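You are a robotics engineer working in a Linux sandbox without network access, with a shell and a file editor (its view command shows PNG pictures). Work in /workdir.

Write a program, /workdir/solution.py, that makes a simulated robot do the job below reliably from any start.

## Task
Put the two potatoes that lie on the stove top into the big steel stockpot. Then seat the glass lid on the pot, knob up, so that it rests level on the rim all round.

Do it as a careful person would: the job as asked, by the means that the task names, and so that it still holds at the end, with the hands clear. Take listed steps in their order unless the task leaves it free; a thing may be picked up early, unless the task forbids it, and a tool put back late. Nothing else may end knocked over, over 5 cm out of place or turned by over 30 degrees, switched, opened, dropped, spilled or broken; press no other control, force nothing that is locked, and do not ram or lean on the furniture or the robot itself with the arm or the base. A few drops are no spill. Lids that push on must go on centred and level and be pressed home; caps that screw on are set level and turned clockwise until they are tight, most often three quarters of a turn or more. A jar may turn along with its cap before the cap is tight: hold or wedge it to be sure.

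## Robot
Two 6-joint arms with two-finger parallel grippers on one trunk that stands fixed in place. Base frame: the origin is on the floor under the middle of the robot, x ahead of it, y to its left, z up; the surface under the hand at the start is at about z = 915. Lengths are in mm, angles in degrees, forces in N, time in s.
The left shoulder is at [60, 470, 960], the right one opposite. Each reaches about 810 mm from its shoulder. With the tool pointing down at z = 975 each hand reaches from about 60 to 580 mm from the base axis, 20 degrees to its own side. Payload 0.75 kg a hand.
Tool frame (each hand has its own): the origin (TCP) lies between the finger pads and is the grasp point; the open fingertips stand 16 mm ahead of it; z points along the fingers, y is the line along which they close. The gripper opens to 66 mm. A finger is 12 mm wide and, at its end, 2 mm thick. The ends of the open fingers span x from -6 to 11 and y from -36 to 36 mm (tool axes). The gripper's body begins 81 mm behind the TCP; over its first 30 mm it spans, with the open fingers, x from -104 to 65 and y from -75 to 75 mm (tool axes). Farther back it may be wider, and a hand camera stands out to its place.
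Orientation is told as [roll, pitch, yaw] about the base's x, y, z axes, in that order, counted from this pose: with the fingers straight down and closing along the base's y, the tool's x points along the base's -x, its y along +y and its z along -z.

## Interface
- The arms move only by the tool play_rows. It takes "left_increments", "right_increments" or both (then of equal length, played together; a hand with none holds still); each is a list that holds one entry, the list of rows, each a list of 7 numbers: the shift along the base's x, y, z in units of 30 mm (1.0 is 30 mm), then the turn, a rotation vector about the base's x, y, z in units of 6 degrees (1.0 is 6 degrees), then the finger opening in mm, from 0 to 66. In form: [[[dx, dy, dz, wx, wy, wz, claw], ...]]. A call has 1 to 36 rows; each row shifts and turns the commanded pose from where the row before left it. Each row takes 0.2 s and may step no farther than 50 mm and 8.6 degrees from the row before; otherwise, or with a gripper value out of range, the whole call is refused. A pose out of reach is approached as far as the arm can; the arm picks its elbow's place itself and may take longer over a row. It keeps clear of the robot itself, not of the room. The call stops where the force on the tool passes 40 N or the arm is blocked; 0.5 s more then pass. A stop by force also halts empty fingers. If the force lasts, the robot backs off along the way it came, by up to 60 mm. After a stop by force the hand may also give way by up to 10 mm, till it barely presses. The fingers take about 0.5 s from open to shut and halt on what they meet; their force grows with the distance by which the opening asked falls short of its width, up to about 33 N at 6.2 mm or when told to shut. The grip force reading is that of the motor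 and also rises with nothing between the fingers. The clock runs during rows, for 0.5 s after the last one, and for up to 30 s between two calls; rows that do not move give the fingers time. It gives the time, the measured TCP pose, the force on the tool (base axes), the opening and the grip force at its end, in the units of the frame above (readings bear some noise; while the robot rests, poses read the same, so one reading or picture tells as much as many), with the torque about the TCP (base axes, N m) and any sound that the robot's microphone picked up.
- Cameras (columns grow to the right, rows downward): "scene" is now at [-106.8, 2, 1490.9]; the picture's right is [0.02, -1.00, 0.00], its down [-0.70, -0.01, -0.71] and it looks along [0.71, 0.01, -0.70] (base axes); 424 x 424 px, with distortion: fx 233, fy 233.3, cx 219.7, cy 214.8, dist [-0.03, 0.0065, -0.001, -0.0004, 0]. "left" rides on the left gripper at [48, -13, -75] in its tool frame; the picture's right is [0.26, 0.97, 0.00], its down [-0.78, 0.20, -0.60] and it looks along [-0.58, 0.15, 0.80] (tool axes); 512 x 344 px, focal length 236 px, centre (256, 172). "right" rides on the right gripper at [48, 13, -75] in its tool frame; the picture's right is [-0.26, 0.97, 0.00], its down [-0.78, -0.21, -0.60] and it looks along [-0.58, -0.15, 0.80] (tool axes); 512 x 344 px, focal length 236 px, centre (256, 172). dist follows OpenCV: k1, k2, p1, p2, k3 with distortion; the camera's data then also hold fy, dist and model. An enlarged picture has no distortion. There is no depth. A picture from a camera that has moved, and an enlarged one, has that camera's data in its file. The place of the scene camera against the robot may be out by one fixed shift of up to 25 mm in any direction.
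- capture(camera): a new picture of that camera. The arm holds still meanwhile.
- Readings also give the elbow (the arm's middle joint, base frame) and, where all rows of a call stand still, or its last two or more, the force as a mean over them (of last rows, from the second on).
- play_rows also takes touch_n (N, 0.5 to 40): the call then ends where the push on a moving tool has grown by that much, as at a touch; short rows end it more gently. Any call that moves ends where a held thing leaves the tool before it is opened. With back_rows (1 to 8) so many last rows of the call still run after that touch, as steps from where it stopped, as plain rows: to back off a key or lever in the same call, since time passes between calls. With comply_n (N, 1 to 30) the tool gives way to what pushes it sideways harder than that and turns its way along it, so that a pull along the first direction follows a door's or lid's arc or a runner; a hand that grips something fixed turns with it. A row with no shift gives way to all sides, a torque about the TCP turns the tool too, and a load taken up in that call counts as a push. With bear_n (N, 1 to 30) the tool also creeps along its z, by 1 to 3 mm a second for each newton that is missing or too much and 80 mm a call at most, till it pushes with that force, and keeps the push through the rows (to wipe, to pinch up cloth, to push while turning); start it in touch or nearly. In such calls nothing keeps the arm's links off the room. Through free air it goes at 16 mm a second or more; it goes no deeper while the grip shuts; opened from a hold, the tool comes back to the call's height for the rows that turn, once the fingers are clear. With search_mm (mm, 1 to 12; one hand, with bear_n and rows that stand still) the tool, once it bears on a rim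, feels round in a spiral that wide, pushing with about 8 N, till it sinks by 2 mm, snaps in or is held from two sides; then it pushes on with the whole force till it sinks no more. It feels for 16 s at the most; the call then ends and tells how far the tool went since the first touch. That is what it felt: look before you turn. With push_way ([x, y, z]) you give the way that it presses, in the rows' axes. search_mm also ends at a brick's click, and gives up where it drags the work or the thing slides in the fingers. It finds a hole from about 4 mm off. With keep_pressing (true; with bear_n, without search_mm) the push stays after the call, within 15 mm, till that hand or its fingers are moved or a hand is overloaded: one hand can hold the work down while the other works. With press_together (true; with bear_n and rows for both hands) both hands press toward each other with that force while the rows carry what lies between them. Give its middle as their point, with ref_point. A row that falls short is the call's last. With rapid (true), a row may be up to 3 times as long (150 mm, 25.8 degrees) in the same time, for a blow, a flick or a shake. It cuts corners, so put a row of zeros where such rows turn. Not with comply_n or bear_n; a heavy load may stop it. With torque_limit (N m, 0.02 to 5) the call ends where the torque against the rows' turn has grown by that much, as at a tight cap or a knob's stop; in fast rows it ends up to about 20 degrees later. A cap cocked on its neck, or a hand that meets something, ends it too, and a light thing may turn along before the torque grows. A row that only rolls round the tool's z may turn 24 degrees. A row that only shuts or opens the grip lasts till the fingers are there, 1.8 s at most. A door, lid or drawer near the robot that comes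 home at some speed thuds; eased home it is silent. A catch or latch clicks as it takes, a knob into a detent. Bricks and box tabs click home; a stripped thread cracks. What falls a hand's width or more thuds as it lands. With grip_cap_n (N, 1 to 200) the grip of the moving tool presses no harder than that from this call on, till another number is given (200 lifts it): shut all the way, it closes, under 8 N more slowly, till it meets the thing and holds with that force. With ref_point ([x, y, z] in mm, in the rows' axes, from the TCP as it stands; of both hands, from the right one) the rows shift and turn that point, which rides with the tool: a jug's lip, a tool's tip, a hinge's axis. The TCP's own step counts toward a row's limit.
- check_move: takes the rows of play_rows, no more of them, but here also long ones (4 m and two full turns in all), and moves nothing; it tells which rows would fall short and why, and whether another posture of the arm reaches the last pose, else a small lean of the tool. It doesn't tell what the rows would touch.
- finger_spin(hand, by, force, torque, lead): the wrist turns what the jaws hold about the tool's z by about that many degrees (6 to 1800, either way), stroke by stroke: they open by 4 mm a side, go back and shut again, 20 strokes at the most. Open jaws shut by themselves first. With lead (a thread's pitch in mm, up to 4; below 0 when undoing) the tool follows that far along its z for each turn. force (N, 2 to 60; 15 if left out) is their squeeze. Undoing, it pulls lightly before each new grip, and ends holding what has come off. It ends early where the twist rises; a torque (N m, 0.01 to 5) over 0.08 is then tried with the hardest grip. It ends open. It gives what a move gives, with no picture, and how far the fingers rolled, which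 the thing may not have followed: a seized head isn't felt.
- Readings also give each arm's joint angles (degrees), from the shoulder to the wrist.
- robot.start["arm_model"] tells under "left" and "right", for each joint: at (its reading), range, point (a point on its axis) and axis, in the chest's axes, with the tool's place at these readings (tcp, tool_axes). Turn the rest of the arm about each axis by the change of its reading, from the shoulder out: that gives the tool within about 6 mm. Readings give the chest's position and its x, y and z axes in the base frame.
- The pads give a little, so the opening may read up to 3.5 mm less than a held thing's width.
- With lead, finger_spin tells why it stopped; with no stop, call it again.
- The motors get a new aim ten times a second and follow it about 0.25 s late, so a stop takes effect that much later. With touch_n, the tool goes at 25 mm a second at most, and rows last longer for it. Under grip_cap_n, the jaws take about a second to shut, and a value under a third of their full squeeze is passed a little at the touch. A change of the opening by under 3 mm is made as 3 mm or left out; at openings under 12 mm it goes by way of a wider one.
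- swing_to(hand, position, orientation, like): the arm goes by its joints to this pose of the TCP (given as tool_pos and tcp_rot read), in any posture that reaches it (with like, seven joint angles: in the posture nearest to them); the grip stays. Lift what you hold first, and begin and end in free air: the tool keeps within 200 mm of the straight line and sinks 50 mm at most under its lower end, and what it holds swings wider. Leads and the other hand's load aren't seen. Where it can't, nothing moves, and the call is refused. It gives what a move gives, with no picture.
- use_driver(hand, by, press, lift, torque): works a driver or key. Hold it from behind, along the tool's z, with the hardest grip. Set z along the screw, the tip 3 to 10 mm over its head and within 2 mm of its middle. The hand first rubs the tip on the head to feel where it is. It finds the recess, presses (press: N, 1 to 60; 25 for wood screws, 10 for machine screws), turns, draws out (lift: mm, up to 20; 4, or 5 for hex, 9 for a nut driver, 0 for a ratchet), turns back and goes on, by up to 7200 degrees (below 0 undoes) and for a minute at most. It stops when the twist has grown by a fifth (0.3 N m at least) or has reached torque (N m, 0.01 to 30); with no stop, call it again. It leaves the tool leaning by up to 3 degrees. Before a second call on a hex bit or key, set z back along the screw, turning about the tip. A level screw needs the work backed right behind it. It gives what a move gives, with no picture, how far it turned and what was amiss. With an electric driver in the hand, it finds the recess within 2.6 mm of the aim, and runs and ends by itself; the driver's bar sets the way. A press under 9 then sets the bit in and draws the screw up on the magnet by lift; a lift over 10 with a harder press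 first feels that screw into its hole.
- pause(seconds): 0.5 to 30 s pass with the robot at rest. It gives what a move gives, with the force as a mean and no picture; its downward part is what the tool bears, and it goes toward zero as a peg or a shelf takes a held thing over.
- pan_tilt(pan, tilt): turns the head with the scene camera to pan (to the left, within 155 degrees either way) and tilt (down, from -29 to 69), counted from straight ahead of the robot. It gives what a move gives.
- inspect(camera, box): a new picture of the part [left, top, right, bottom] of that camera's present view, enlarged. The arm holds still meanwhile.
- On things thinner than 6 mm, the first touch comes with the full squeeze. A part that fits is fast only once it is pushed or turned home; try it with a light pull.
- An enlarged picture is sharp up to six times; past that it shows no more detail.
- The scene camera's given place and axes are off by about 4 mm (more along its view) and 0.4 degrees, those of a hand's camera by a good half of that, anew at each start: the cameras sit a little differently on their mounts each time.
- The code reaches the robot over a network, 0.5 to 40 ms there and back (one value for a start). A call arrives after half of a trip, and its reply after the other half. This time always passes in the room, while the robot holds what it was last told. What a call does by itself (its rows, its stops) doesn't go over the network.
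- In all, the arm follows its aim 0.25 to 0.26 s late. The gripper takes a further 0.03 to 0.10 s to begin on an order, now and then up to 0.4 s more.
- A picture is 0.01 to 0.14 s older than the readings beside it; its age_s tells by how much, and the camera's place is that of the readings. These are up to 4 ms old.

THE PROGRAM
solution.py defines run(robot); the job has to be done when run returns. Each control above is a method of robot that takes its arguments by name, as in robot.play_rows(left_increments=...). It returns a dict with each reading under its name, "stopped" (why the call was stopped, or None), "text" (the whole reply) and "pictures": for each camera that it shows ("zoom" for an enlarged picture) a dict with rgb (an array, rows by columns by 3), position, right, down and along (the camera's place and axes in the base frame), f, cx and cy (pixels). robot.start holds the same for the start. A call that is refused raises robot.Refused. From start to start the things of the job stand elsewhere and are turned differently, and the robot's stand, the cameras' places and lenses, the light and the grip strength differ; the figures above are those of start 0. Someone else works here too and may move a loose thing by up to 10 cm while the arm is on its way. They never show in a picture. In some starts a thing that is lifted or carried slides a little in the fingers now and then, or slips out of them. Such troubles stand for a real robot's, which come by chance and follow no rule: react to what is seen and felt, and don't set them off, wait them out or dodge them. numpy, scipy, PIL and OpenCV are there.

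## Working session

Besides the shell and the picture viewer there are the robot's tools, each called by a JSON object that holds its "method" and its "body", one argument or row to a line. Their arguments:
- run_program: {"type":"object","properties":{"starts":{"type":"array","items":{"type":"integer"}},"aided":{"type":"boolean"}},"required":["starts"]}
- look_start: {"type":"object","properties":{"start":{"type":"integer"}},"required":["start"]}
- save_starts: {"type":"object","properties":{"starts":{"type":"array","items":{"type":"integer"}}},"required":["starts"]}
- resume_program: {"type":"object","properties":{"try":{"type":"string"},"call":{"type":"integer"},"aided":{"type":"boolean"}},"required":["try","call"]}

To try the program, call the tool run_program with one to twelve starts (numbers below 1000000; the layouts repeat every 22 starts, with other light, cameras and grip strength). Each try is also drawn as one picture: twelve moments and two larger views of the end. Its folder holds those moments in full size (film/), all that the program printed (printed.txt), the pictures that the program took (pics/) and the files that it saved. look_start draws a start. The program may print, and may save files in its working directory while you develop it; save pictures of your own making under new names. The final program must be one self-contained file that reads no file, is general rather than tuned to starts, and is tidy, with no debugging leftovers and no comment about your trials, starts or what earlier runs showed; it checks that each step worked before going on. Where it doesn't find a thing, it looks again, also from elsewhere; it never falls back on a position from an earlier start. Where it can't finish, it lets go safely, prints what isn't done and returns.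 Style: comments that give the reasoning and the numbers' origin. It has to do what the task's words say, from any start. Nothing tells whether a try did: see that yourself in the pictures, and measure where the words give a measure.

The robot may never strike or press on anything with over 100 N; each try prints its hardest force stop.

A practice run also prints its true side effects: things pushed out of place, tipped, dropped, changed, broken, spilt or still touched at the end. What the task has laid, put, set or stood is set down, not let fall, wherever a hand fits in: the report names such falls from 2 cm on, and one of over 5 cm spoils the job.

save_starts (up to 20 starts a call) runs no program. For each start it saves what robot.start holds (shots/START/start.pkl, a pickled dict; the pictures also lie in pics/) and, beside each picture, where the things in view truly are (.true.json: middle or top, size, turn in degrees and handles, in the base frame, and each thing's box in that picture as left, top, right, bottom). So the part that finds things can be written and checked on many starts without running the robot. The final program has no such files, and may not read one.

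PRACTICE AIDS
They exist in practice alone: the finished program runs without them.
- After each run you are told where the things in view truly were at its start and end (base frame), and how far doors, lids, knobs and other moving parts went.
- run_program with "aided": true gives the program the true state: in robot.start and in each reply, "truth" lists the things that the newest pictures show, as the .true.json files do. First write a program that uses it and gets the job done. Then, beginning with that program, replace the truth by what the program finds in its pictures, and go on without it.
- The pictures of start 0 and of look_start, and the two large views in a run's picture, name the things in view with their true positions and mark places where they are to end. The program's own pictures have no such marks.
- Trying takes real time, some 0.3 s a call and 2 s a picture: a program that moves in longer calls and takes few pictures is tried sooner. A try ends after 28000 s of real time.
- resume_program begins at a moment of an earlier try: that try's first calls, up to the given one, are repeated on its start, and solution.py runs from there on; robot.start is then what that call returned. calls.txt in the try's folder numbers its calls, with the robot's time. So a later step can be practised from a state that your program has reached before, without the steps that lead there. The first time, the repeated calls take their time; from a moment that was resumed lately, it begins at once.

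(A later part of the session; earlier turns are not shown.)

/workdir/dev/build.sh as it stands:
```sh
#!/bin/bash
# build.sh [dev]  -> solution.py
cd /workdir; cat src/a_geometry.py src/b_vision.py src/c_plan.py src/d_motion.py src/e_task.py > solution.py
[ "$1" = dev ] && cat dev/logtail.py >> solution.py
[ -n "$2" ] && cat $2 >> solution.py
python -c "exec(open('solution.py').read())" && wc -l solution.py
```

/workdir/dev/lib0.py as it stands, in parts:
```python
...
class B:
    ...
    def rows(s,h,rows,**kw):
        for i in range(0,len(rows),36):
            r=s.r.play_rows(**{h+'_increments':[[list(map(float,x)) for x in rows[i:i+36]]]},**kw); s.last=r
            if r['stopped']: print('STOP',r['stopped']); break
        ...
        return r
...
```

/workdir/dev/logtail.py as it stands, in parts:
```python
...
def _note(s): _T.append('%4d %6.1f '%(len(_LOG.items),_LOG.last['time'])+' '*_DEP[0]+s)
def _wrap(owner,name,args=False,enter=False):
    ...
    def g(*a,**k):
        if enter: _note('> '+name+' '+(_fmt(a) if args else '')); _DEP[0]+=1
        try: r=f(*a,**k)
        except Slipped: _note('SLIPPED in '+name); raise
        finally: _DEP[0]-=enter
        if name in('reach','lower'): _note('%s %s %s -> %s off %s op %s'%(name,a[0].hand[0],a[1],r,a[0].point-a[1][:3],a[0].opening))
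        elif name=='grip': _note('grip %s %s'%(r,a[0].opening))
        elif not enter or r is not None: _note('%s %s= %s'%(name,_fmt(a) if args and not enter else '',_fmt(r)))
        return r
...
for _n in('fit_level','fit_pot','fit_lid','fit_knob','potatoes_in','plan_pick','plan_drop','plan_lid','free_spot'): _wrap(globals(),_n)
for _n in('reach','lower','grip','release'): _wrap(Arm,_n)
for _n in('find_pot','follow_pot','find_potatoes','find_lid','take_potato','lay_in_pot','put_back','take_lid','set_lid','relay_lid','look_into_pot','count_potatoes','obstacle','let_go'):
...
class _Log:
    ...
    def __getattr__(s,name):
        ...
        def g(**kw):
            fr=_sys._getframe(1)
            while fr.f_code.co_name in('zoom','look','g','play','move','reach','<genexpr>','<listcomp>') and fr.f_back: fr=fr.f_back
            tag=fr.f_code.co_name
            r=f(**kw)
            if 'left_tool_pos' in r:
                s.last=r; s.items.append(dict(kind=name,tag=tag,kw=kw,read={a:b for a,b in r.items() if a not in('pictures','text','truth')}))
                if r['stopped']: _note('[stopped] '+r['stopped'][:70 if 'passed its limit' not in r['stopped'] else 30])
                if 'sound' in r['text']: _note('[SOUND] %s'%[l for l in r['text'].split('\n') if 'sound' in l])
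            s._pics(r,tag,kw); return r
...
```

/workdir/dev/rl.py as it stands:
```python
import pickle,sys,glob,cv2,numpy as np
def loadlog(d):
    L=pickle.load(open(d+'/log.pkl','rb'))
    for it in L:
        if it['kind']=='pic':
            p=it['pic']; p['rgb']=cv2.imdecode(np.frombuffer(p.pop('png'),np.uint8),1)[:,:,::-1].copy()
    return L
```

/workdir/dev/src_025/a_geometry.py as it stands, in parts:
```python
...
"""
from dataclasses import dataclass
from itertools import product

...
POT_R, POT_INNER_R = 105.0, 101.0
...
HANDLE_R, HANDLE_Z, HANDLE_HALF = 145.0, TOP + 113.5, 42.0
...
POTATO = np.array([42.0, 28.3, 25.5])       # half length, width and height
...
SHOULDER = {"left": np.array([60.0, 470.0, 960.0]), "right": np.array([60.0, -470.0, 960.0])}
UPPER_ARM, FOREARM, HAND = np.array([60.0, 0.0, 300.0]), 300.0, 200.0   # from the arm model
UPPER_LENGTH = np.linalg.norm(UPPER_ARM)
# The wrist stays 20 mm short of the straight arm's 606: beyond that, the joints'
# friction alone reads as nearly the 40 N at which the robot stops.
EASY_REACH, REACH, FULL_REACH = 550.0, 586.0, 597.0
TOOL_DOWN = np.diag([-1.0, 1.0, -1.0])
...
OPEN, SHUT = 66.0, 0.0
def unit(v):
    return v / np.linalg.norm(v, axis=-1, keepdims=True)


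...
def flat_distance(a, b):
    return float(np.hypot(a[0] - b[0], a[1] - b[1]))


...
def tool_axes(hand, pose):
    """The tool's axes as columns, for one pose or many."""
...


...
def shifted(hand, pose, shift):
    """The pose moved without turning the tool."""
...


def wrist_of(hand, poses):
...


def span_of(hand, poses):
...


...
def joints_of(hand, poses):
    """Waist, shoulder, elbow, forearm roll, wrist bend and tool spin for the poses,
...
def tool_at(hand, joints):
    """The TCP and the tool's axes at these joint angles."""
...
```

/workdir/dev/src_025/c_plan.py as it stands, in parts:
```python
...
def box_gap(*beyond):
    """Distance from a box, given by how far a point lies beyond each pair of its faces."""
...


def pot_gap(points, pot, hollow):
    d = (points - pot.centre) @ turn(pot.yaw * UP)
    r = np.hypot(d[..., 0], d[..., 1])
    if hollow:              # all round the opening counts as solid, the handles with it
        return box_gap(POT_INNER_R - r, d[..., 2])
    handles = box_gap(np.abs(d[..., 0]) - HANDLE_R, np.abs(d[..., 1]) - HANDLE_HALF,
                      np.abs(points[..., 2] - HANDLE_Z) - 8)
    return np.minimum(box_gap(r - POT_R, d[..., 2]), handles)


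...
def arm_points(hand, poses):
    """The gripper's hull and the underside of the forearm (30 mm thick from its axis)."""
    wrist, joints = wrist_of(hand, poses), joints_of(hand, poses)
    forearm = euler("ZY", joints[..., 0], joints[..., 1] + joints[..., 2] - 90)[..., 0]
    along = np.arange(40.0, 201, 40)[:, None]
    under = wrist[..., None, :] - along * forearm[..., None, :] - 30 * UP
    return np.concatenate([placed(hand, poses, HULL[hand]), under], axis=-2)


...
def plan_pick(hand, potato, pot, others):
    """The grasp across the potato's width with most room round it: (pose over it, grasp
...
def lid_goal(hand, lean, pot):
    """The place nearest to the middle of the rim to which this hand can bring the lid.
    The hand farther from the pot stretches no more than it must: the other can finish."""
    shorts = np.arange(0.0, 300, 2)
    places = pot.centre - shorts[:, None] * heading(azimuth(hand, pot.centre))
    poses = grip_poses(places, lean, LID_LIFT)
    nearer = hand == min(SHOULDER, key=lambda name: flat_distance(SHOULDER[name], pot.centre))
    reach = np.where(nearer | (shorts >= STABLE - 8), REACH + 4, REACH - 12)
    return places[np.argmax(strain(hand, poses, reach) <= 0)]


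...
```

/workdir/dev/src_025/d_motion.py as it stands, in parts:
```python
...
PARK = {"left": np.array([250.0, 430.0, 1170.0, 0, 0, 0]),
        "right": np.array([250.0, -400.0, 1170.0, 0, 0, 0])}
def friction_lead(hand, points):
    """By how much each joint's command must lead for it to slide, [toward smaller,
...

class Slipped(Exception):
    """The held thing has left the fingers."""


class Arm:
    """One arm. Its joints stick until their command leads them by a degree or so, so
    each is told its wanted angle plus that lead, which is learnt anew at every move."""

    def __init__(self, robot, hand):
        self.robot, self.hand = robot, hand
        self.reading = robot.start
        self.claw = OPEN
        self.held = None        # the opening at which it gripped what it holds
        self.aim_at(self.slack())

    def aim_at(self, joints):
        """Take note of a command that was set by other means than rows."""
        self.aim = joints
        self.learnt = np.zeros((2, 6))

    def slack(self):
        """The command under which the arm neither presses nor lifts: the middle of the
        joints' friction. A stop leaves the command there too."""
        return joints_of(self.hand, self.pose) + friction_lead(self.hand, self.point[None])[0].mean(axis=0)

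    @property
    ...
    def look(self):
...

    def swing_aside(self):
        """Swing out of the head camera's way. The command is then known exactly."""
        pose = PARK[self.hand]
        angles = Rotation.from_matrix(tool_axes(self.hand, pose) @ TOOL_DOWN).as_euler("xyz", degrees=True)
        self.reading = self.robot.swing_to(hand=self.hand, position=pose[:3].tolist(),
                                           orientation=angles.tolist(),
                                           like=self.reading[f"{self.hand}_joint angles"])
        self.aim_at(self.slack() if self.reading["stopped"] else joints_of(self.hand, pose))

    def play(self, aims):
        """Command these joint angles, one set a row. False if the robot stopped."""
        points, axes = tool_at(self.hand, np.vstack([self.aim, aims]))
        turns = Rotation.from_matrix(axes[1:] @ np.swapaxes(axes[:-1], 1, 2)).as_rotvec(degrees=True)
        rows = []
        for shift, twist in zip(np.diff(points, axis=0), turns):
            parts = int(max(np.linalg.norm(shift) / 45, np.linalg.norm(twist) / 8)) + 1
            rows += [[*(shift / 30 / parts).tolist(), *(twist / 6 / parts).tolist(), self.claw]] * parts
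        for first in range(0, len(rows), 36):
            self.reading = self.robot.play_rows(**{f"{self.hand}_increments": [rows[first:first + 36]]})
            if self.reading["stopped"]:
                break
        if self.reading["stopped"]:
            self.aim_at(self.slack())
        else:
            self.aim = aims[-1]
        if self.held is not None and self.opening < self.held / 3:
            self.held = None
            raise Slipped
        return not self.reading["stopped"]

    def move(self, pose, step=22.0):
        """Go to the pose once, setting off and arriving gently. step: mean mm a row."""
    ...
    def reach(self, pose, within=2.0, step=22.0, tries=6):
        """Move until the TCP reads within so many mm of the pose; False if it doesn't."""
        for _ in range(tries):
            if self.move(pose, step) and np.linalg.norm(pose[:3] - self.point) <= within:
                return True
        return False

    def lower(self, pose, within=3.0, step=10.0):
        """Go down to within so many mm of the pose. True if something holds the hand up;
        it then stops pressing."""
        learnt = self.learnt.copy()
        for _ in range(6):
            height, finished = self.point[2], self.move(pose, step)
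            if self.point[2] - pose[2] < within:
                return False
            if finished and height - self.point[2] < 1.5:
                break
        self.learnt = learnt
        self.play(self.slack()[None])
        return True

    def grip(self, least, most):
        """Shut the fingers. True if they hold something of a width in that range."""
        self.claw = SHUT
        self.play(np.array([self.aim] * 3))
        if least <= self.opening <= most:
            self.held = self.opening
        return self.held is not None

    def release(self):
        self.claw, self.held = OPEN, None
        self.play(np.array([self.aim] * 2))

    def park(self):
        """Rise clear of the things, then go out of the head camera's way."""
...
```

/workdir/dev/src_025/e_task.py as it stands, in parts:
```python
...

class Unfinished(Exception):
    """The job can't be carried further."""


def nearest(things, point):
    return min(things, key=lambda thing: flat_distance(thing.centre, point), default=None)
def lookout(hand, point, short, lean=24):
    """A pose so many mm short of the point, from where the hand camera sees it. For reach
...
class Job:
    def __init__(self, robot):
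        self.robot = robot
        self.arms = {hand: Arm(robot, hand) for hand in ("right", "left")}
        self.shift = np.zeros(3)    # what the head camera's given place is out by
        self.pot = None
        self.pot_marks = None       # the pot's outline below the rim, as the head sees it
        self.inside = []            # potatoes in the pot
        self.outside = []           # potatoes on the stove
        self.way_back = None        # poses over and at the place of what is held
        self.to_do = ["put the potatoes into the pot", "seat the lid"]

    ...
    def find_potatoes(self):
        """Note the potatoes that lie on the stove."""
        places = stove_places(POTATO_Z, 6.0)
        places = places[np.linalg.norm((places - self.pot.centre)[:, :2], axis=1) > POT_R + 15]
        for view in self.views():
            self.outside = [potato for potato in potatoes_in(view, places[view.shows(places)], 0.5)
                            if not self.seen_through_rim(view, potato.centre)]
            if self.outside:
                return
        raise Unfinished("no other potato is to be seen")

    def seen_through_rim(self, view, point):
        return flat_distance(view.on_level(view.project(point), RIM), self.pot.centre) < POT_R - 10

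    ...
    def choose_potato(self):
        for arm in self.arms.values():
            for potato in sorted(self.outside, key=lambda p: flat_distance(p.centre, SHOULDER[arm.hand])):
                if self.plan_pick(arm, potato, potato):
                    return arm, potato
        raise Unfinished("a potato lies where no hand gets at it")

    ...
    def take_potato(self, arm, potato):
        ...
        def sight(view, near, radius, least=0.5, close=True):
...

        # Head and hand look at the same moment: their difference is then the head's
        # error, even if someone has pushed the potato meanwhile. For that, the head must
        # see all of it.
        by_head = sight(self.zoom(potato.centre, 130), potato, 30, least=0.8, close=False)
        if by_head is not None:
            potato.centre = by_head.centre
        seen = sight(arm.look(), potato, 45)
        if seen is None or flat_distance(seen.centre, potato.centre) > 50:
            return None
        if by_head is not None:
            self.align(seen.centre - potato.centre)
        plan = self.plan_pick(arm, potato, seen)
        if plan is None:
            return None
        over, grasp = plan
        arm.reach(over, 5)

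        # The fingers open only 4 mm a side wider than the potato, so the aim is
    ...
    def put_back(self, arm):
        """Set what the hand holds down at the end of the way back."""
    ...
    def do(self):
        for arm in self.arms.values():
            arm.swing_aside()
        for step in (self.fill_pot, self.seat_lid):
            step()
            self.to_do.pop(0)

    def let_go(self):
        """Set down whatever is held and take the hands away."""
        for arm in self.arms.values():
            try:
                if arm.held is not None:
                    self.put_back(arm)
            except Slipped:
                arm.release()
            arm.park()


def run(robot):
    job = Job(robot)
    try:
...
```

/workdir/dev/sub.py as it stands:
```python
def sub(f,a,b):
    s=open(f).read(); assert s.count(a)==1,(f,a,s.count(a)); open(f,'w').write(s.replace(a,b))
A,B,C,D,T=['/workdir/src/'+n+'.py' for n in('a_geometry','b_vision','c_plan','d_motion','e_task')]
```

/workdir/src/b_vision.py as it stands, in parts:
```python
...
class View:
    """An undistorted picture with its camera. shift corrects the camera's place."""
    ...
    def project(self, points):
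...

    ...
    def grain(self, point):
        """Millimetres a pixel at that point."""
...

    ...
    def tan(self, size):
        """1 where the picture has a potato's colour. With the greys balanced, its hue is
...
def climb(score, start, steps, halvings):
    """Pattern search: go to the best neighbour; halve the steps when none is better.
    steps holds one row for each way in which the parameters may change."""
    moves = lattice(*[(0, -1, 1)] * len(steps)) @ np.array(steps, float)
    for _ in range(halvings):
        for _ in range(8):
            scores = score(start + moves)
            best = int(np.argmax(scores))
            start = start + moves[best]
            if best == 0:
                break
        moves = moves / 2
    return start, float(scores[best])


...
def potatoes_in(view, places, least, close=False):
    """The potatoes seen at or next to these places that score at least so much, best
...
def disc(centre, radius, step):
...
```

View /workdir/dev/v.png

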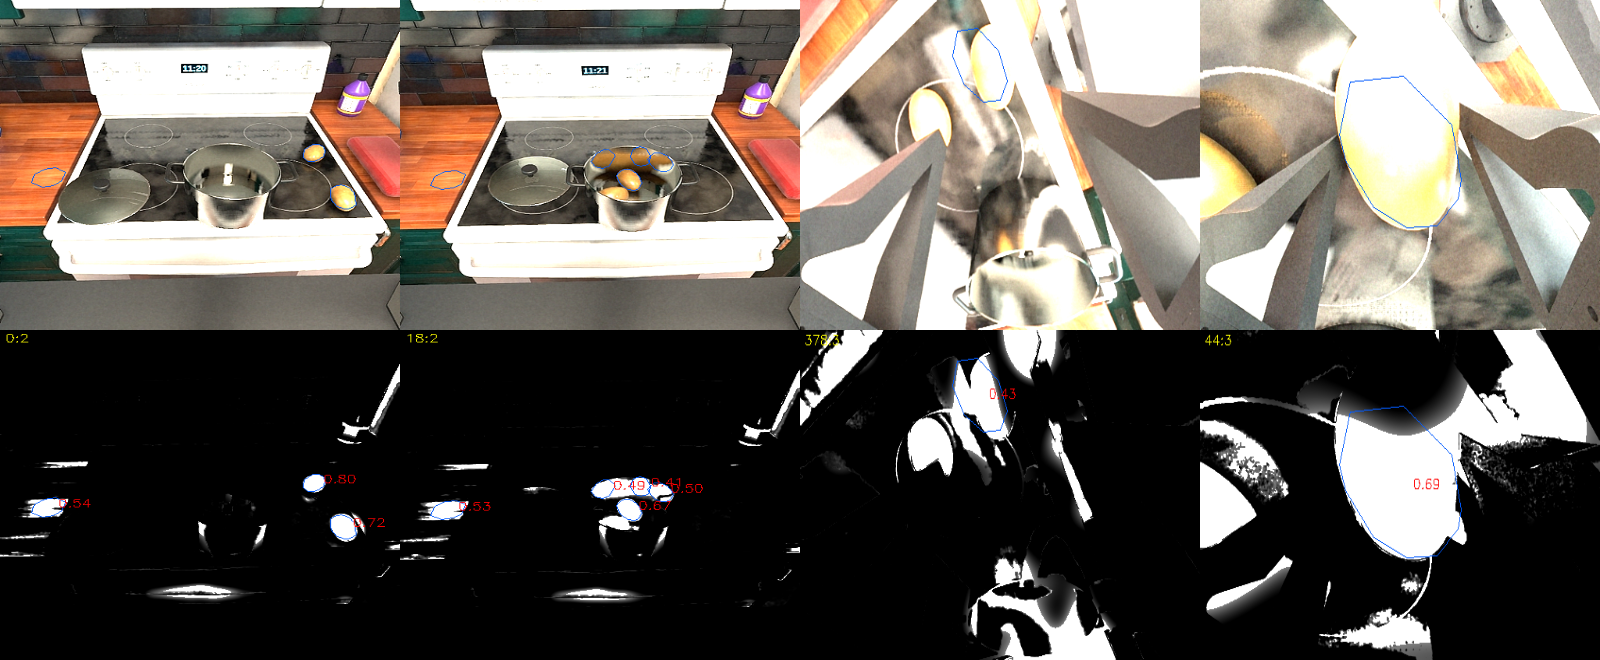

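```bash
cd /workdir && python - <<'E'
exec(open('dev/sub.py').read())
sub(A,'''# The wrist stays 20 mm short of the straight arm's 606: beyond that, the joints'
# friction alone reads as nearly the 40 N at which the robot stops.
EASY_REACH, REACH, FULL_REACH = 550.0, 586.0, 597.0''','''# The wrist stays some 20 mm short of the straight arm's 606: from about 575 on, the
# joints' friction alone may read as the 40 N at which the robot stops.
EASY_REACH, REACH, FULL_REACH = 550.0, 586.0, 589.0''')
sub(A,"from dataclasses import dataclass\n","from contextlib import suppress\nfrom dataclasses import dataclass\n")
sub(C,'''    if hollow:              # all round the opening counts as solid, the handles with it
        return box_gap(POT_INNER_R - r, d[..., 2])''','''    if hollow:              # a ring as wide as the handles counts as solid
        return box_gap(np.maximum(POT_INNER_R - r, r - HANDLE_R), d[..., 2])''')
sub(C,"    along = np.arange(40.0, 201, 40)[:, None]","    along = np.arange(40.0, FOREARM, 40)[:, None]")
sub(C,"REACH + 4, REACH - 12)","FULL_REACH, REACH - 12)")

sub(D,'''class Slipped(Exception):
    """The held thing has left the fingers."""
''','''class Slipped(Exception):
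    """The held thing has left the fingers."""


class Unfinished(Exception):
    """The job can't be carried further."""
''')
sub(T,'''class Unfinished(Exception):
    """The job can't be carried further."""


''','')
sub(D,'''        self.aim_at(self.slack())

    def aim_at(self, joints):
        """Take note of a command that was set by other means than rows."""
        self.aim = joints
        self.learnt = np.zeros((2, 6))

    def slack(self):
        """The command under which the arm neither presses nor lifts: the middle of the
        joints' friction. A stop leaves the command there too."""
        return joints_of(self.hand, self.pose) + friction_lead(self.hand, self.point[None])[0].mean(axis=0)
''','''        self.aim = self.slack()             # the command, as joint angles
        self.learnt = np.zeros((2, 6))      # what the leads need beyond friction_lead

    def slack(self):
        """The command under which the arm neither presses nor lifts: the middle of the
        joints' friction. A nearly straight arm is drawn in, as rows would fall short there."""
        pose = self.pose
        excess = max(span_of(self.hand, pose) - FULL_REACH - 3, 0)
        pose = shifted(self.hand, pose, excess * unit(SHOULDER[self.hand] - wrist_of(self.hand, pose)))
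        return joints_of(self.hand, pose) + friction_lead(self.hand, self.point[None])[0].mean(axis=0)
''')
sub(D,'''    def swing_aside(self):
        """Swing out of the head camera's way. The command is then known exactly."""
        pose = PARK[self.hand]
        angles = Rotation.from_matrix(tool_axes(self.hand, pose) @ TOOL_DOWN).as_euler("xyz", degrees=True)
        self.reading = self.robot.swing_to(hand=self.hand, position=pose[:3].tolist(),
                                           orientation=angles.tolist(),
                                           like=self.reading[f"{self.hand}_joint angles"])
        self.aim_at(self.slack() if self.reading["stopped"] else joints_of(self.hand, pose))
''','''    def set_command(self, joints):
        """Rows only add to the command, and at the start or after a stop it is known no
        better than to 15 mm. A swing, however short, sets it outright."""
        with suppress(self.robot.Refused):
            for _ in range(4):
                point, axes = tool_at(self.hand, joints)
                angles = Rotation.from_matrix(axes @ TOOL_DOWN).as_euler("xyz", degrees=True)
                self.reading = self.robot.swing_to(hand=self.hand, position=point.tolist(),
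                                                   orientation=angles.tolist(),
                                                   like=self.reading[f"{self.hand}_joint angles"])
                if not self.reading["stopped"]:
                    self.aim = joints
                    return
                joints = self.slack()
        self.aim = self.slack()
''')
sub(D,'''one set a row. False if the robot stopped."""''','''one set a row. False if the rows were cut short."""''')
sub(D,'''            if self.reading["stopped"]:
                break
        if self.reading["stopped"]:
            self.aim_at(self.slack())
        else:
            self.aim = aims[-1]
''','''            finished = not self.reading["stopped"] and "out of reach" not in self.reading["text"]
            if not finished:
                self.set_command(self.slack())
                break
        else:
            self.aim = aims[-1]
''')
sub(D,'''        return not self.reading["stopped"]

    def move''','''        return finished

    def move''')
sub(D,'''        """Move until the TCP reads within so many mm of the pose; False if it doesn't."""
        for _ in range(tries):
            if self.move(pose, step) and np.linalg.norm(pose[:3] - self.point) <= within:
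                return True
        return False
''','''        """Move until the TCP reads within so many mm of the pose, or the tries are spent."""
        while tries > 0:
            finished = self.move(pose, step)
            miss = np.linalg.norm(pose[:3] - self.point)
            if finished and miss <= within:
                return
            # Stops of the stretched arm come from friction, and it gets on by a bit each time.
            stretched = span_of(self.hand, self.pose) > EASY_REACH
            tries -= 0.2 if not finished and stretched and miss > 12 else 1
        # What follows a rise counts on the room gained by it.
        if pose[2] - self.point[2] > within + 20:
            raise Unfinished(f"the {self.hand} hand won't rise")
''')
sub(D,'''        for _ in range(6):
            height, finished''','''        for _ in range(8):
            height, finished''')
sub(D,'''    def grip(self, least, most):
        """Shut the fingers. True if they hold something of a width in that range."""
        self.claw = SHUT
        self.play(np.array([self.aim] * 3))
''','''    def set_claw(self, claw, rows):
        """Stand still while the fingers move. A stop halts them, so they are then told again."""
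        self.claw = claw
        for _ in range(3):
            if self.play(np.array([self.aim] * rows)):
                break

    def grip(self, least, most):
        """Shut the fingers. True if they hold something of a width in that range."""
        self.set_claw(SHUT, 3)
''')
sub(D,'''        self.claw, self.held = OPEN, None
        self.play(np.array([self.aim] * 2))
''','''        self.held = None
        self.set_claw(OPEN, 2)
''')
sub(T,"            arm.swing_aside()\n","            arm.set_command(joints_of(arm.hand, PARK[arm.hand]))\n")
sub(T,'''            try:
                if arm.held is not None:
                    self.put_back(arm)
            except Slipped:
                arm.release()
            arm.park()


def run''','''            with suppress(Slipped, Unfinished):
                if arm.held is not None:
                    self.put_back(arm)
            with suppress(Unfinished):
                arm.release()
                arm.park()


def run''')
# doubted potatoes
sub(T,'''        self.way_back = None  ''','''        self.missed = []            # places at which a hand has looked for a potato in vain
        self.way_back = None  ''')
sub(T,'''        """Note the potatoes that lie on the stove."""''','''        """Note the potatoes that lie on the stove. What a hand has failed to see three
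        times is taken for something else, such as a bright plank of the counter."""''')
sub(T,'''                            if not self.seen_through_rim(view, potato.centre)]''','''                            if not self.seen_through_rim(view, potato.centre) and self.misses(potato) < 3]''')
sub(T,'''    def seen_through_rim(self''','''    def misses(self, potato):
        return sum(flat_distance(potato.centre, place) < 30 for place in self.missed)

    def seen_through_rim(self''')
sub(T,'''        for arm in self.arms.values():
            for potato in sorted(self.outside, key=lambda p: flat_distance(p.centre, SHOULDER[arm.hand])):
                if self.plan_pick(arm, potato, potato):
                    return arm, potato
''','''        """The surest and then the nearest potato, and a hand that gets at it."""
        def order(potato):
            return self.misses(potato), potato.score < 0.6, flat_distance(potato.centre, SHOULDER["right"])

        for arm, potato in product(self.arms.values(), sorted(self.outside, key=order)):
            if self.plan_pick(arm, potato, potato):
                return arm, potato
''')
sub(T,'''        if seen is None or flat_distance(seen.centre, potato.centre) > 50:
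            return None
''','''        if seen is None:        # glare may hide it: look from elsewhere, each time from farther off
            arm.reach(lookout(arm.hand, potato.centre, 60 * self.misses(potato)), 8)
            seen, by_head = sight(arm.look(), potato, 45), None
        if seen is None or flat_distance(seen.centre, potato.centre) > 50:
            self.missed.append(potato.centre)
            return None
''')
s=open('dev/logtail.py').read()
s=s.replace("for _n in('reach','lower','grip','release')","for _n in('reach','lower','grip','release','set_command')")
s=s.replace("        elif name=='grip':","        elif name=='set_command': _note('set_command span %.0f %s'%(span_of(a[0].hand,a[0].pose),a[0].point))\n        elif name=='grip':")
s=s.replace("            r=f(**kw)\n","            try: r=f(**kw)\n            except s.Refused as e: _note('[REFUSED] %s %s'%(name,e)); raise\n            if 'out of reach' in r['text']: _note('[OUT OF REACH]')\n")
open('dev/logtail.py','w').write(s)
E
grep -n "\.reach(" src/*.py | grep -v "^\S*\s*\(arm\|self\)\.reach"; dev/build.sh dev; cat dev/sum.py
```

```text
1466 solution.py
import sys,re,os,numpy as np
for d in sys.argv[1:]:
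    if not os.path.exists(d+'/trace.txt'): print(d,'no trace'); continue
    t=open(d+'/trace.txt').read(); L=t.split('\n')
    c=lambda s:t.count(s)
    ev=[f'{n}x{c(s)}' for n,s in(('drops','plan_drop ='),('steep','look_into_pot (, True'),('nolid','take_lid = False'),('SLIP','SLIPPED in take_potato'),('SLIP2','SLIPPED in lay_in'),('SLIPL','SLIPPED in set_lid'),('sound','[SOUND]'),('stop','[stopped]'),('potlost','follow_pot = False'),('handon','> relay_lid'),('putback','> put_back'),('letgo','> let_go')) if c(s)]
    T=[l for l in L if 'TRUTH' in l]; s=''
    if T:
        P=[l for l in T if l.count('P[')==2 and 'POT' in l][-1]
        v=[np.array(eval(x)) for x in re.findall(r'\[[^\]]*\]',P)]
        s='P rel %s %s'%(v[0]-np.r_[v[2][:2],0],v[1]-np.r_[v[2][:2],0])
    print(d[5:],'takes',c('> take_potato'),c('> take_lid'),'sets',len([l for l in L[t[:t.find('> set_lid')].count('\n'):] if ' lower ' in l]),' '.join(ev),s,open(d+'/printed.txt').read().strip()[:200])
```

{"method": "run_program", "body": {
  "starts": [5017,6008,5022,4009,4007,2008],
  "aided": true
}}

```text
start 5017: the program ran to its end; ended at 258 s after 231 calls; force stops 4, the hardest at 44 N; side effects: none; picture: runs/041_start5017/film.png
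truly, at the start (base frame, mm): potato middle [590.0, -261.0, 936.0], turned -98.0 degrees; stockpot middle [593.0, -43.0, 978.0], turned -1.0 degrees; potato middle [377.0, -157.0, 939.0], turned -151.0 degrees; stockpot lid middle [458.0, 262.0, 940.0], turned 153.0 degrees; oven mitt middle [530.0, -465.0, 943.0]; vent fan button middle [587.0, -315.0, 1432.0], slid to -0.0 (shut 0.0, open 3.0); utensil unit top drawer middle [550.0, 579.0, 805.0], slid to 0.0 (shut 0.0, open 400.0)
truly, at the end (base frame, mm): potato middle [471.0, -317.0, 936.0], turned -151.0 degrees; stockpot middle [593.0, -42.0, 978.0], turned -1.0 degrees; potato middle [714.0, -150.0, 939.0], turned 136.0 degrees; stockpot lid middle [593.0, -42.0, 1065.0], turned 131.0 degrees; oven mitt middle [530.0, -465.0, 943.0]; vent fan button middle [587.0, -315.0, 1432.0], slid to -0.0 (shut 0.0, open 3.0)
truly, parts that move: vent fan button slides from 0 (shut) to 3 (open) mm: -0 at the start, -0 to -0 on the way, -0 at the end; utensil unit top drawer slides from 0 (shut) to 400 (open) mm: 0 at the start, 0 to 0 on the way, 0 at the end; cooktop light button slides from 0 (shut) to 3 (open) mm: -0 at the start, -0 to -0 on the way, -0 at the end; oven door turns from 0 (shut) to 88 (open) degrees: -0 at the start, -0 to -0 on the way, -0 at the end; microwave start button slides from 0 (shut) to 3 (open) mm: -0 at the start, -0 to -0 on the way, -0 at the end; front right burner knob turns from 0 (shut) to 270 (open) degrees: 0 at the start, 0 to 0 on the way, 0 at the end; back right burner knob turns from 0 (shut) to 270 (open) degrees: 0 at the start, 0 to 0 on the way, 0 at the end; oven knob turns from 0 (shut) to 300 (open) degrees: 0 at the start, 0 to 0 on the way, 0 at the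 end

start 6008: the program ran to its end; ended at 166 s after 166 calls; force stops 0; side effects: none; picture: runs/041_start6008/film.png
truly, at the start (base frame, mm): potato middle [542.0, -282.0, 936.0], turned 178.0 degrees; stockpot middle [461.0, -81.0, 978.0], turned 173.0 degrees; potato middle [337.0, -306.0, 939.0], turned 9.0 degrees; stockpot lid middle [518.0, 221.0, 940.0], turned -66.0 degrees; oven mitt middle [480.0, -515.0, 943.0]; vent fan button middle [537.0, -365.0, 1432.0], slid to -0.0 (shut 0.0, open 3.0); cooktop light button middle [537.0, -303.0, 1432.0], slid to -0.0 (shut 0.0, open 3.0); utensil unit top drawer middle [500.0, 529.0, 805.0], slid to 0.0 (shut 0.0, open 400.0); microwave stop button middle [537.0, -365.0, 1497.0], slid to -0.0 (shut 0.0, open 3.0); microwave start button middle [537.0, -303.0, 1497.0], slid to -0.0 (shut 0.0, open 3.0)
truly, at the end (base frame, mm): stockpot middle [463.0, -80.0, 978.0], turned 173.0 degrees; stockpot lid middle [460.0, -80.0, 1065.0], turned -95.0 degrees; oven mitt middle [480.0, -515.0, 943.0]; vent fan button middle [537.0, -365.0, 1432.0], slid to -0.0 (shut 0.0, open 3.0); cooktop light button middle [537.0, -303.0, 1432.0], slid to -0.0 (shut 0.0, open 3.0); microwave stop button middle [537.0, -365.0, 1497.0], slid to -0.0 (shut 0.0, open 3.0); microwave start button middle [537.0, -303.0, 1497.0], slid to -0.0 (shut 0.0, open 3.0)
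truly, parts that move: vent fan button slides from 0 (shut) to 3 (open) mm: -0 at the start, -0 to -0 on the way, -0 at the end; cooktop light button slides from 0 (shut) to 3 (open) mm: -0 at the start, -0 to -0 on the way, -0 at the end; utensil unit top drawer slides from 0 (shut) to 400 (open) mm: 0 at the start, 0 to 0 on the way, 0 at the end; microwave stop button slides from 0 (shut) to 3 (open) mm: -0 at the start, -0 to -0 on the way, -0 at the end; microwave start button slides from 0 (shut) to 3 (open) mm: -0 at the start, -0 to -0 on the way, -0 at the end; oven door turns from 0 (shut) to 88 (open) degrees: -0 at the start, -0 to -0 on the way, -0 at the end; oven knob turns from 0 (shut) to 300 (open) degrees: 0 at the start, 0 to 0 on the way, 0 at the end; back right burner knob turns from 0 (shut) to 270 (open) degrees: 0 at the start, 0 to 0 on the way, 0 at the end

start 5022: the program ran to its end; ended at 193 s after 168 calls; force stops 0; side effects: potato is still touched; potato was dropped, not set down; potato was let fall 75 cm into its place; picture: runs/041_start5022/film.png
truly, at the start (base frame, mm): potato middle [660.0, -302.0, 936.0], turned 47.0 degrees; stockpot middle [569.0, -30.0, 978.0], turned 90.0 degrees; potato middle [485.0, -268.0, 939.0], turned 150.0 degrees; stockpot lid middle [570.0, 266.0, 940.0], turned 104.0 degrees; oven mitt middle [630.0, -465.0, 943.0]
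truly, at the end (base frame, mm): potato middle [383.0, -120.0, 846.0], turned -98.0 degrees; stockpot middle [569.0, -30.0, 978.0], turned 90.0 degrees; stockpot lid middle [568.0, -31.0, 1065.0], turned 76.0 degrees; oven mitt middle [630.0, -465.0, 943.0]
truly, parts that move: cooktop light button slides from 0 (shut) to 3 (open) mm: -0 at the start, -0 to -0 on the way, -0 at the end; vent fan button slides from 0 (shut) to 3 (open) mm: -0 at the start, -0 to -0 on the way, -0 at the end; oven door turns from 0 (shut) to 88 (open) degrees: -0 at the start, -0 to -0 on the way, 0 at the end; oven knob turns from 0 (shut) to 300 (open) degrees: 0 at the start, 0 to 0 on the way, 0 at the end; front right burner knob turns from 0 (shut) to 270 (open) degrees: 0 at the start, 0 to 0 on the way, 0 at the end; back right burner knob turns from 0 (shut) to 270 (open) degrees: 0 at the start, 0 to 0 on the way, 0 at the end; utensil unit top drawer slides from 0 (shut) to 400 (open) mm: 0 at the start, 0 to 0 on the way, 0 at the end; front left burner knob turns from 0 (shut) to 270 (open) degrees: 0 at the start, 0 to 0 on the way, 0 at the end

start 4009: the program ran to its end; ended at 187 s after 173 calls; force stops 0; side effects: none; picture: runs/041_start4009/film.png
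truly, at the start (base frame, mm): potato middle [485.0, -324.0, 936.0], turned -88.0 degrees; stockpot middle [491.0, -122.0, 978.0], turned 1.0 degrees; potato middle [331.0, -353.0, 939.0], turned 116.0 degrees; stockpot lid middle [400.0, 210.0, 940.0], turned 76.0 degrees; cooktop light button middle [537.0, -303.0, 1432.0], slid to -0.0 (shut 0.0, open 3.0); vent fan button middle [537.0, -365.0, 1432.0], slid to -0.0 (shut 0.0, open 3.0); oven mitt middle [480.0, -515.0, 943.0]; utensil unit top drawer middle [500.0, 529.0, 805.0], slid to 0.0 (shut 0.0, open 400.0)
truly, at the end (base frame, mm): stockpot middle [491.0, -122.0, 978.0], turned 1.0 degrees; stockpot lid middle [491.0, -122.0, 1065.0], turned 60.0 degrees; oven mitt middle [480.0, -515.0, 943.0]; vent fan button middle [537.0, -365.0, 1432.0], slid to -0.0 (shut 0.0, open 3.0); cooktop light button middle [537.0, -303.0, 1432.0], slid to -0.0 (shut 0.0, open 3.0)
truly, parts that move: cooktop light button slides from 0 (shut) to 3 (open) mm: -0 at the start, -0 to -0 on the way, -0 at the end; vent fan button slides from 0 (shut) to 3 (open) mm: -0 at the start, -0 to -0 on the way, -0 at the end; utensil unit top drawer slides from 0 (shut) to 400 (open) mm: 0 at the start, 0 to 0 on the way, 0 at the end; oven knob turns from 0 (shut) to 300 (open) degrees: 0 at the start, 0 to 0 on the way, 0 at the end; back right burner knob turns from 0 (shut) to 270 (open) degrees: 0 at the start, 0 to 0 on the way, 0 at the end; front right burner knob turns from 0 (shut) to 270 (open) degrees: 0 at the start, 0 to 0 on the way, 0 at the end; back left burner knob turns from 0 (shut) to 270 (open) degrees: 0 at the start, 0 to 0 on the way, 0 at the end; microwave turntable turns from 0 (shut) to 360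 (open) degrees: 0 at the start, 0 to 0 on the way, 0 at the end

start 4007: the program ran to its end; ended at 182 s after 160 calls; force stops 0; side effects: none; picture: runs/041_start4007/film.png
truly, at the start (base frame, mm): potato middle [412.0, -304.0, 936.0], turned -103.0 degrees; stockpot middle [594.0, -50.0, 978.0], turned 176.0 degrees; potato middle [305.0, -229.0, 939.0], turned -120.0 degrees; stockpot lid middle [524.0, 208.0, 940.0], turned -172.0 degrees; oven mitt middle [480.0, -515.0, 943.0]; vent fan button middle [537.0, -365.0, 1432.0], slid to -0.0 (shut 0.0, open 3.0); cooktop light button middle [537.0, -303.0, 1432.0], slid to -0.0 (shut 0.0, open 3.0); utensil unit top drawer middle [500.0, 529.0, 805.0], slid to 0.0 (shut 0.0, open 400.0); microwave stop button middle [537.0, -365.0, 1497.0], slid to -0.0 (shut 0.0, open 3.0); microwave start button middle [537.0, -303.0, 1497.0], slid to -0.0 (shut 0.0, open 3.0)
truly, at the end (base frame, mm): potato middle [375.0, -246.0, 936.0], turned -146.0 degrees; stockpot middle [594.0, -50.0, 978.0], turned 176.0 degrees; potato middle [350.0, -124.0, 939.0], turned -138.0 degrees; stockpot lid middle [595.0, -51.0, 1065.0], turned 169.0 degrees; oven mitt middle [480.0, -515.0, 943.0]; vent fan button middle [537.0, -365.0, 1432.0], slid to -0.0 (shut 0.0, open 3.0); cooktop light button middle [537.0, -303.0, 1432.0], slid to -0.0 (shut 0.0, open 3.0); microwave stop button middle [537.0, -365.0, 1497.0], slid to -0.0 (shut 0.0, open 3.0); microwave start button middle [537.0, -303.0, 1497.0], slid to -0.0 (shut 0.0, open 3.0); utensil unit top drawer middle [500.0, 529.0, 805.0], slid to 0.0 (shut 0.0, open 400.0)
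truly, parts that move: vent fan button slides from 0 (shut) to 3 (open) mm: -0 at the start, -0 to -0 on the way, -0 at the end; cooktop light button slides from 0 (shut) to 3 (open) mm: -0 at the start, -0 to -0 on the way, -0 at the end; utensil unit top drawer slides from 0 (shut) to 400 (open) mm: 0 at the start, 0 to 0 on the way, 0 at the end; microwave stop button slides from 0 (shut) to 3 (open) mm: -0 at the start, -0 to -0 on the way, -0 at the end; microwave start button slides from 0 (shut) to 3 (open) mm: -0 at the start, -0 to -0 on the way, -0 at the end; oven door turns from 0 (shut) to 88 (open) degrees: -0 at the start, -0 to -0 on the way, -0 at the end; oven knob turns from 0 (shut) to 300 (open) degrees: 0 at the start, 0 to 0 on the way, 0 at the end; back right burner knob turns from 0 (shut) to 270 (open) degrees: 0 at the start, 0 to 0 on the way, 0 at the end

start 2008: the program ran to its end; ended at 205 s after 187 calls; force stops 0; side effects: potato on the floor; potato was dropped, not set down; potato was let fall 8 cm into its place; picture: runs/041_start2008/film.png
truly, at the start (base frame, mm): potato middle [660.0, -302.0, 936.0], turned 47.0 degrees; stockpot middle [569.0, -30.0, 978.0], turned 90.0 degrees; potato middle [485.0, -268.0, 939.0], turned 150.0 degrees; stockpot lid middle [570.0, 266.0, 940.0], turned 104.0 degrees; oven mitt middle [630.0, -465.0, 943.0]
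truly, at the end (base frame, mm): potato middle [389.0, -236.0, 838.0], turned -98.0 degrees; stockpot middle [569.0, -30.0, 978.0], turned 90.0 degrees; potato middle [346.0, 253.0, 25.0], turned 144.0 degrees; stockpot lid middle [568.0, -30.0, 1065.0], turned 75.0 degrees; oven mitt middle [630.0, -465.0, 943.0]
truly, parts that move: vent fan button slides from 0 (shut) to 3 (open) mm: -0 at the start, -0 to -0 on the way, -0 at the end; cooktop light button slides from 0 (shut) to 3 (open) mm: -0 at the start, -0 to -0 on the way, -0 at the end; microwave stop button slides from 0 (shut) to 3 (open) mm: -0 at the start, -0 to -0 on the way, -0 at the end; microwave start button slides from 0 (shut) to 3 (open) mm: -0 at the start, -0 to -0 on the way, -0 at the end; oven door turns from 0 (shut) to 88 (open) degrees: -0 at the start, -0 to -0 on the way, 0 at the end; oven knob turns from 0 (shut) to 300 (open) degrees: 0 at the start, 0 to 0 on the way, 0 at the end; front right burner knob turns from 0 (shut) to 270 (open) degrees: 0 at the start, 0 to 0 on the way, 0 at the end; back right burner knob turns from 0 (shut) to 270 (open) degrees: 0 at the start, 0 to 0 on the way, 0 at the end
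```

```bash
cd /workdir
python dev/sum.py runs/041*; grep -n "look_into_pot\|plan_drop\|TRUTH" runs/041_start4007/trace.txt | head -20 | cut -c1-200; sed -n 1,48p runs/041_start5017/trace.txt | cut -c1-190
```

```text
041_start2008 takes 2 2 sets 5 dropsx2 steepx2 P rel [-223  283   25] [-180 -206  838] 
041_start4007 takes 2 2 sets 3 dropsx2 steepx2 P rel [-244  -74  939] [-219 -196  936] 
041_start4009 takes 2 3 sets 3 dropsx2 nolidx1 P rel [ 56 -14 944] [ 15  52 941] 
041_start5017 takes 4 2 sets 3 dropsx3 steepx2 SLIP2x1 stopx5 P rel [ 121 -108  939] [-122 -275  936] 
041_start5022 takes 2 2 sets 3 dropsx2 steepx2 P rel [-485  -54  164] [-186  -90  846] 
041_start6008 takes 2 2 sets 4 dropsx2 P rel [ 58 -19 944] [ 15  44 941] 
4:   6    2.1      TRUTH P[305, -229, 939] P[412, -304, 936] POT[594, -50, 978] LID[524, 208, 940]
29:  20   14.8  plan_drop = ([ 350.1 -118.1 1091.2   15.5    0.7   -9.3], [ 346.2 -125.4  945.4   15.2    0.7   -9.3])
32:  22   17.7       TRUTH P[351, -123, 1084] P[412, -304, 936] POT[594, -50, 978] LID[524, 208, 940]
46:  33   30.0  > look_into_pot (, False)
48:  35   31.9       TRUTH P[350, -124, 939] P[412, -304, 936] POT[594, -50, 978] LID[524, 208, 940]
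50:  35   31.9  look_into_pot = ()
51:  35   31.9  > look_into_pot (, True)
54:  37   39.7  look_into_pot = ()
81:  54   62.9  plan_drop = ([ 370.2 -246.  1096.4    3.4   -0.3   -0.3], [ 370.4 -245.5  950.4    5.3   -0.3   -0.3])
84:  59   69.6       TRUTH P[350, -124, 939] P[370, -250, 1085] POT[594, -50, 978] LID[524, 208, 940]
98:  71   82.8  > look_into_pot (, False)
100:  73   84.9       TRUTH P[350, -124, 939] P[375, -246, 936] POT[594, -50, 978] LID[524, 208, 940]
102:  73   84.9  look_into_pot = ()
103:  73   84.9  > look_into_pot (, True)
106:  75   92.7  look_into_pot = ()
141: 102  125.5       TRUTH P[350, -124, 939] P[375, -246, 936] POT[594, -50, 978] LID[544, 4, 1090]
146: 107  129.5      TRUTH P[350, -124, 939] P[375, -246, 936] POT[594, -50, 978] LID[543, 6, 1065]
178: 135  157.7       TRUTH P[350, -124, 939] P[375, -246, 936] POT[594, -50, 978] LID[593, -46, 1090]
183: 144  164.7      TRUTH P[350, -124, 939] P[375, -246, 936] POT[594, -50, 978] LID[596, -47, 1065]
186: 146  165.7       TRUTH P[350, -124, 939] P[375, -246, 936] POT[594, -50, 978] LID[596, -50, 1073]
   4    1.1 set_command span 458 [ 255.8 -399.1 1165.8]
   5    2.1 set_command span 454 [ 255.4  430.3 1166.4]
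   5    2.1 > find_pot ()
   6    2.1      TRUTH P[377, -157, 939] P[590, -261, 936] POT[593, -43, 978] LID[458, 262, 940]
   7    2.1  fit_pot = (Pot([ 578.3  -38.  1042.6] 178), 0.79)
   7    2.1  fit_level = ([ 578.4  -38.  1040. ], 0.75)
   7    2.1 > find_potatoes ()
   8    2.1  potatoes_in = (Potato([ 363. -152.  939.] 20 0.82), Potato([ 571.  -255.5  939. ] 258 0.80))
   8    2.1 plan_pick = ([ 334.6 -162.1 1110.     8.8   -4.8  -28.8], [ 362.3 -152.2  942.9    8.9   -4.5  -26.9])
   8    2.1 > take_potato (, right, Potato([ 363. -152.  939.] 20 0.82))
   8    2.1  plan_pick = ([ 334.6 -162.1 1110.     8.8   -4.8  -28.8], [ 362.3 -152.2  942.9    8.9   -4.5  -26.9])
   9    6.0  reach r [ 334.6 -162.1 1110.     8.8   -4.8  -28.8] -> None off [-0.2  0.1 -1.2] op 66.1
  10    6.0  potatoes_in = (Potato([ 362.  -151.5  939. ] 15 0.94))
  11    6.0  potatoes_in = (Potato([ 375.1 -143.6  935.4] 22 0.77))
  11    6.0  align (, [13.1  7.9 -3.6])= None
  11    6.0  plan_pick = ([ 331.9 -161.5 1110.    13.5   -6.6  -26.1], [ 374.1 -144.   939.2   13.7   -6.   -23.6])
  13    7.9  reach r [ 331.9 -161.5 1110.    13.5   -6.6  -26.1] -> None off [-0.6 -0.6  0.2] op 66.1
  14    9.6  reach r [ 353.  -152.7 1024.6   13.6   -6.3  -24.8] -> None off [-1.2  0.6  0.4] op 66.1
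  15    9.6  potatoes_in = (Potato([ 376.6 -147.2  936.2] 18 0.73))
  16   11.0  reach r [ 365.5 -151.8  980.9   13.7   -6.   -23.7] -> None off [-0.1 -0.4 -1. ] op 66.1
  17   11.0  potatoes_in = (Potato([ 380.4 -149.6  935.8] 27 0.79))
  19   12.5  reach r [ 369.3 -154.2  980.6   13.8   -5.9  -23.1] -> None off [ 0.2 -1.5 -0.7] op 66.1
  20   12.5  potatoes_in = (Potato([ 387.4 -147.9  931.9] 28 0.77))
  22   14.0  reach r [ 376.3 -152.5  977.6   13.8   -5.8  -22.7] -> None off [ 1.1  0.1 -0.6] op 66.1
  23   14.0  potatoes_in = (Potato([ 397.5 -146.9  923.5] 40 0.71))
  24   14.7  reach r [ 386.4 -151.5  971.2   13.9   -5.6  -21.8] -> None off [ 0.  -0.4 -0.3] op 66.1
  25   14.7  potatoes_in = (Potato([ 398.3 -146.3  923.1] 42 0.69))
  29   18.9  [stopped] stopped in row 1 (right hand):
  30   19.7  set_command span 449 [ 396.1 -146.2  934.7]
  30   19.7  reach r [ 397.3 -146.7  926.9   14.    -5.4  -21.3] -> None off [-1.2  0.5  7.8] op 66.1
  31   19.7  potatoes_in = (Potato([ 394.8 -148.8  933.5] 45 0.68))
  32   20.6  release = None
  33   23.8  reach r [ 351.6 -166.7 1110.    13.7   -6.   -23.6] -> None off [-2.1 -1.4  2. ] op 66.1
  33   23.8 > count_potatoes (, 0)
  35   25.2 reach r [ 349.5 -168.1 1130.    14.    -6.   -23.6] -> None off [ 3.2  3.7 -2.3] op 66.1
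  36   28.5 reach r [ 250. -400. 1170.    0.    0.    0.] -> None off [-0.3 -1.3 -1.3] op 66.1
  36   28.5 > find_pot ()
  38   28.5  fit_pot = (Pot([ 591.3  -30.2 1040.1] 178), 0.80)
  38   28.5  fit_level = ([ 591.6  -30.3 1040. ], 0.75)
  38   28.5 > find_potatoes ()
  39   28.5  potatoes_in = (Potato([ 375.5 -144.5  939. ] 200 0.82), Potato([ 584. -248.  939.] 76 0.79))
  39   28.5 plan_pick = ([ 347.1 -154.6 1110.     8.8   -4.7  -28.2], [ 374.8 -144.7  942.9    9.    -4.5  -26.4])
  39   28.5 > take_potato (, right, Potato([ 375.5 -144.5  939. ] 200 0.82))
  39   28.5  plan_pick = ([ 347.1 -154.6 1110.     8.8   -4.7  -28.2], [ 374.8 -144.7  942.9    9.    -4.5  -26.4])
  40   32.4  reach r [ 347.1 -154.6 1110.     8.8   -4.7  -28.2] -> None off [ 0.9 -0.6  1.2] op 66.1
  41   32.4  potatoes_in = (Potato([ 375.  -143.5  939. ] 15 0.94))
  42   32.4  potatoes_in = (Potato([ 384.1 -154.3  936.2] 246 0.61))
  42   32.4  align (, [  9.1 -10.8  -2.8])= None
```

```bash
cd /workdir && cat > dev/sh_run.py <<'E'
import sys,pickle
exec(open('dev/rl.py').read())
for f in 'a_geometry b_vision c_plan'.split(): exec(open(f'src/{f}.py').read())
np.set_printoptions(precision=1,suppress=True,linewidth=200)
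L=[it for it in loadlog(sys.argv[1]) if it['kind']=='pic' and it['cam']=='right' and not it['zoom'] and it['tag'] in('take_potato','sight')]
print(len(L)); ims=[]
for k in map(int,sys.argv[2:]):
    it=L[k]; v=View(it['pic']); tcp=np.array(it['read']['right_tool_pos'])
    tr=min((t for t in it['truth'] if t['name']=='potato'),key=lambda t:flat_distance(t['centre'],tcp)); c=np.array(tr['centre']); pl=disc(c,30,5.)
    r=potatoes_in(v,pl,0.35,True); t=v.tan(POTATO[1]/v.grain(c)); print(k,tcp,c,[(q.centre-c,round(q.yaw),round(q.score,2)) for q in r])
    im=v.rgb.astype(np.uint8).copy(); m=np.dstack([t*255]*3).astype(np.uint8)
    w=unit(np.random.default_rng(0).standard_normal((2000,3)))*POTATO
    for q in r:
        h=cv2.convexHull(v.project(q.centre+w@q.axes().T).astype(np.int32))
        for x in(im,m): cv2.polylines(x,[h],True,(0,90,255),1)
    ims.append(np.vstack([x[:270,80:440] for x in(im,m)]))
cv2.imwrite('dev/v.png',np.hstack(ims)[:,:,::-1])
E
python dev/sh_run.py runs/041_start5017 0 1 2 6 7
```

```text
19
0 [ 334.4 -162.  1108.8] [ 377. -157.  939.] [(array([-2.6, 12.9, -3.2]), 21, 0.76)]
1 [ 351.8 -152.1 1025. ] [ 377. -157.  939.] [(array([-0.1,  9.9, -2.9]), 18, 0.73)]
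2 [ 365.4 -152.2  979.9] [ 377. -157.  939.] [(array([ 2.6,  7.2, -2.5]), 26, 0.79)]
6 [ 396.1 -146.2  934.7] [ 377. -157.  939.] [(array([10.6,  7.8, -2.1]), 48, 0.71)]
7 [ 348.  -155.2 1111.2] [ 377. -157.  939.] [(array([ 7.4,  2.7, -3.7]), 66, 0.61)]
```

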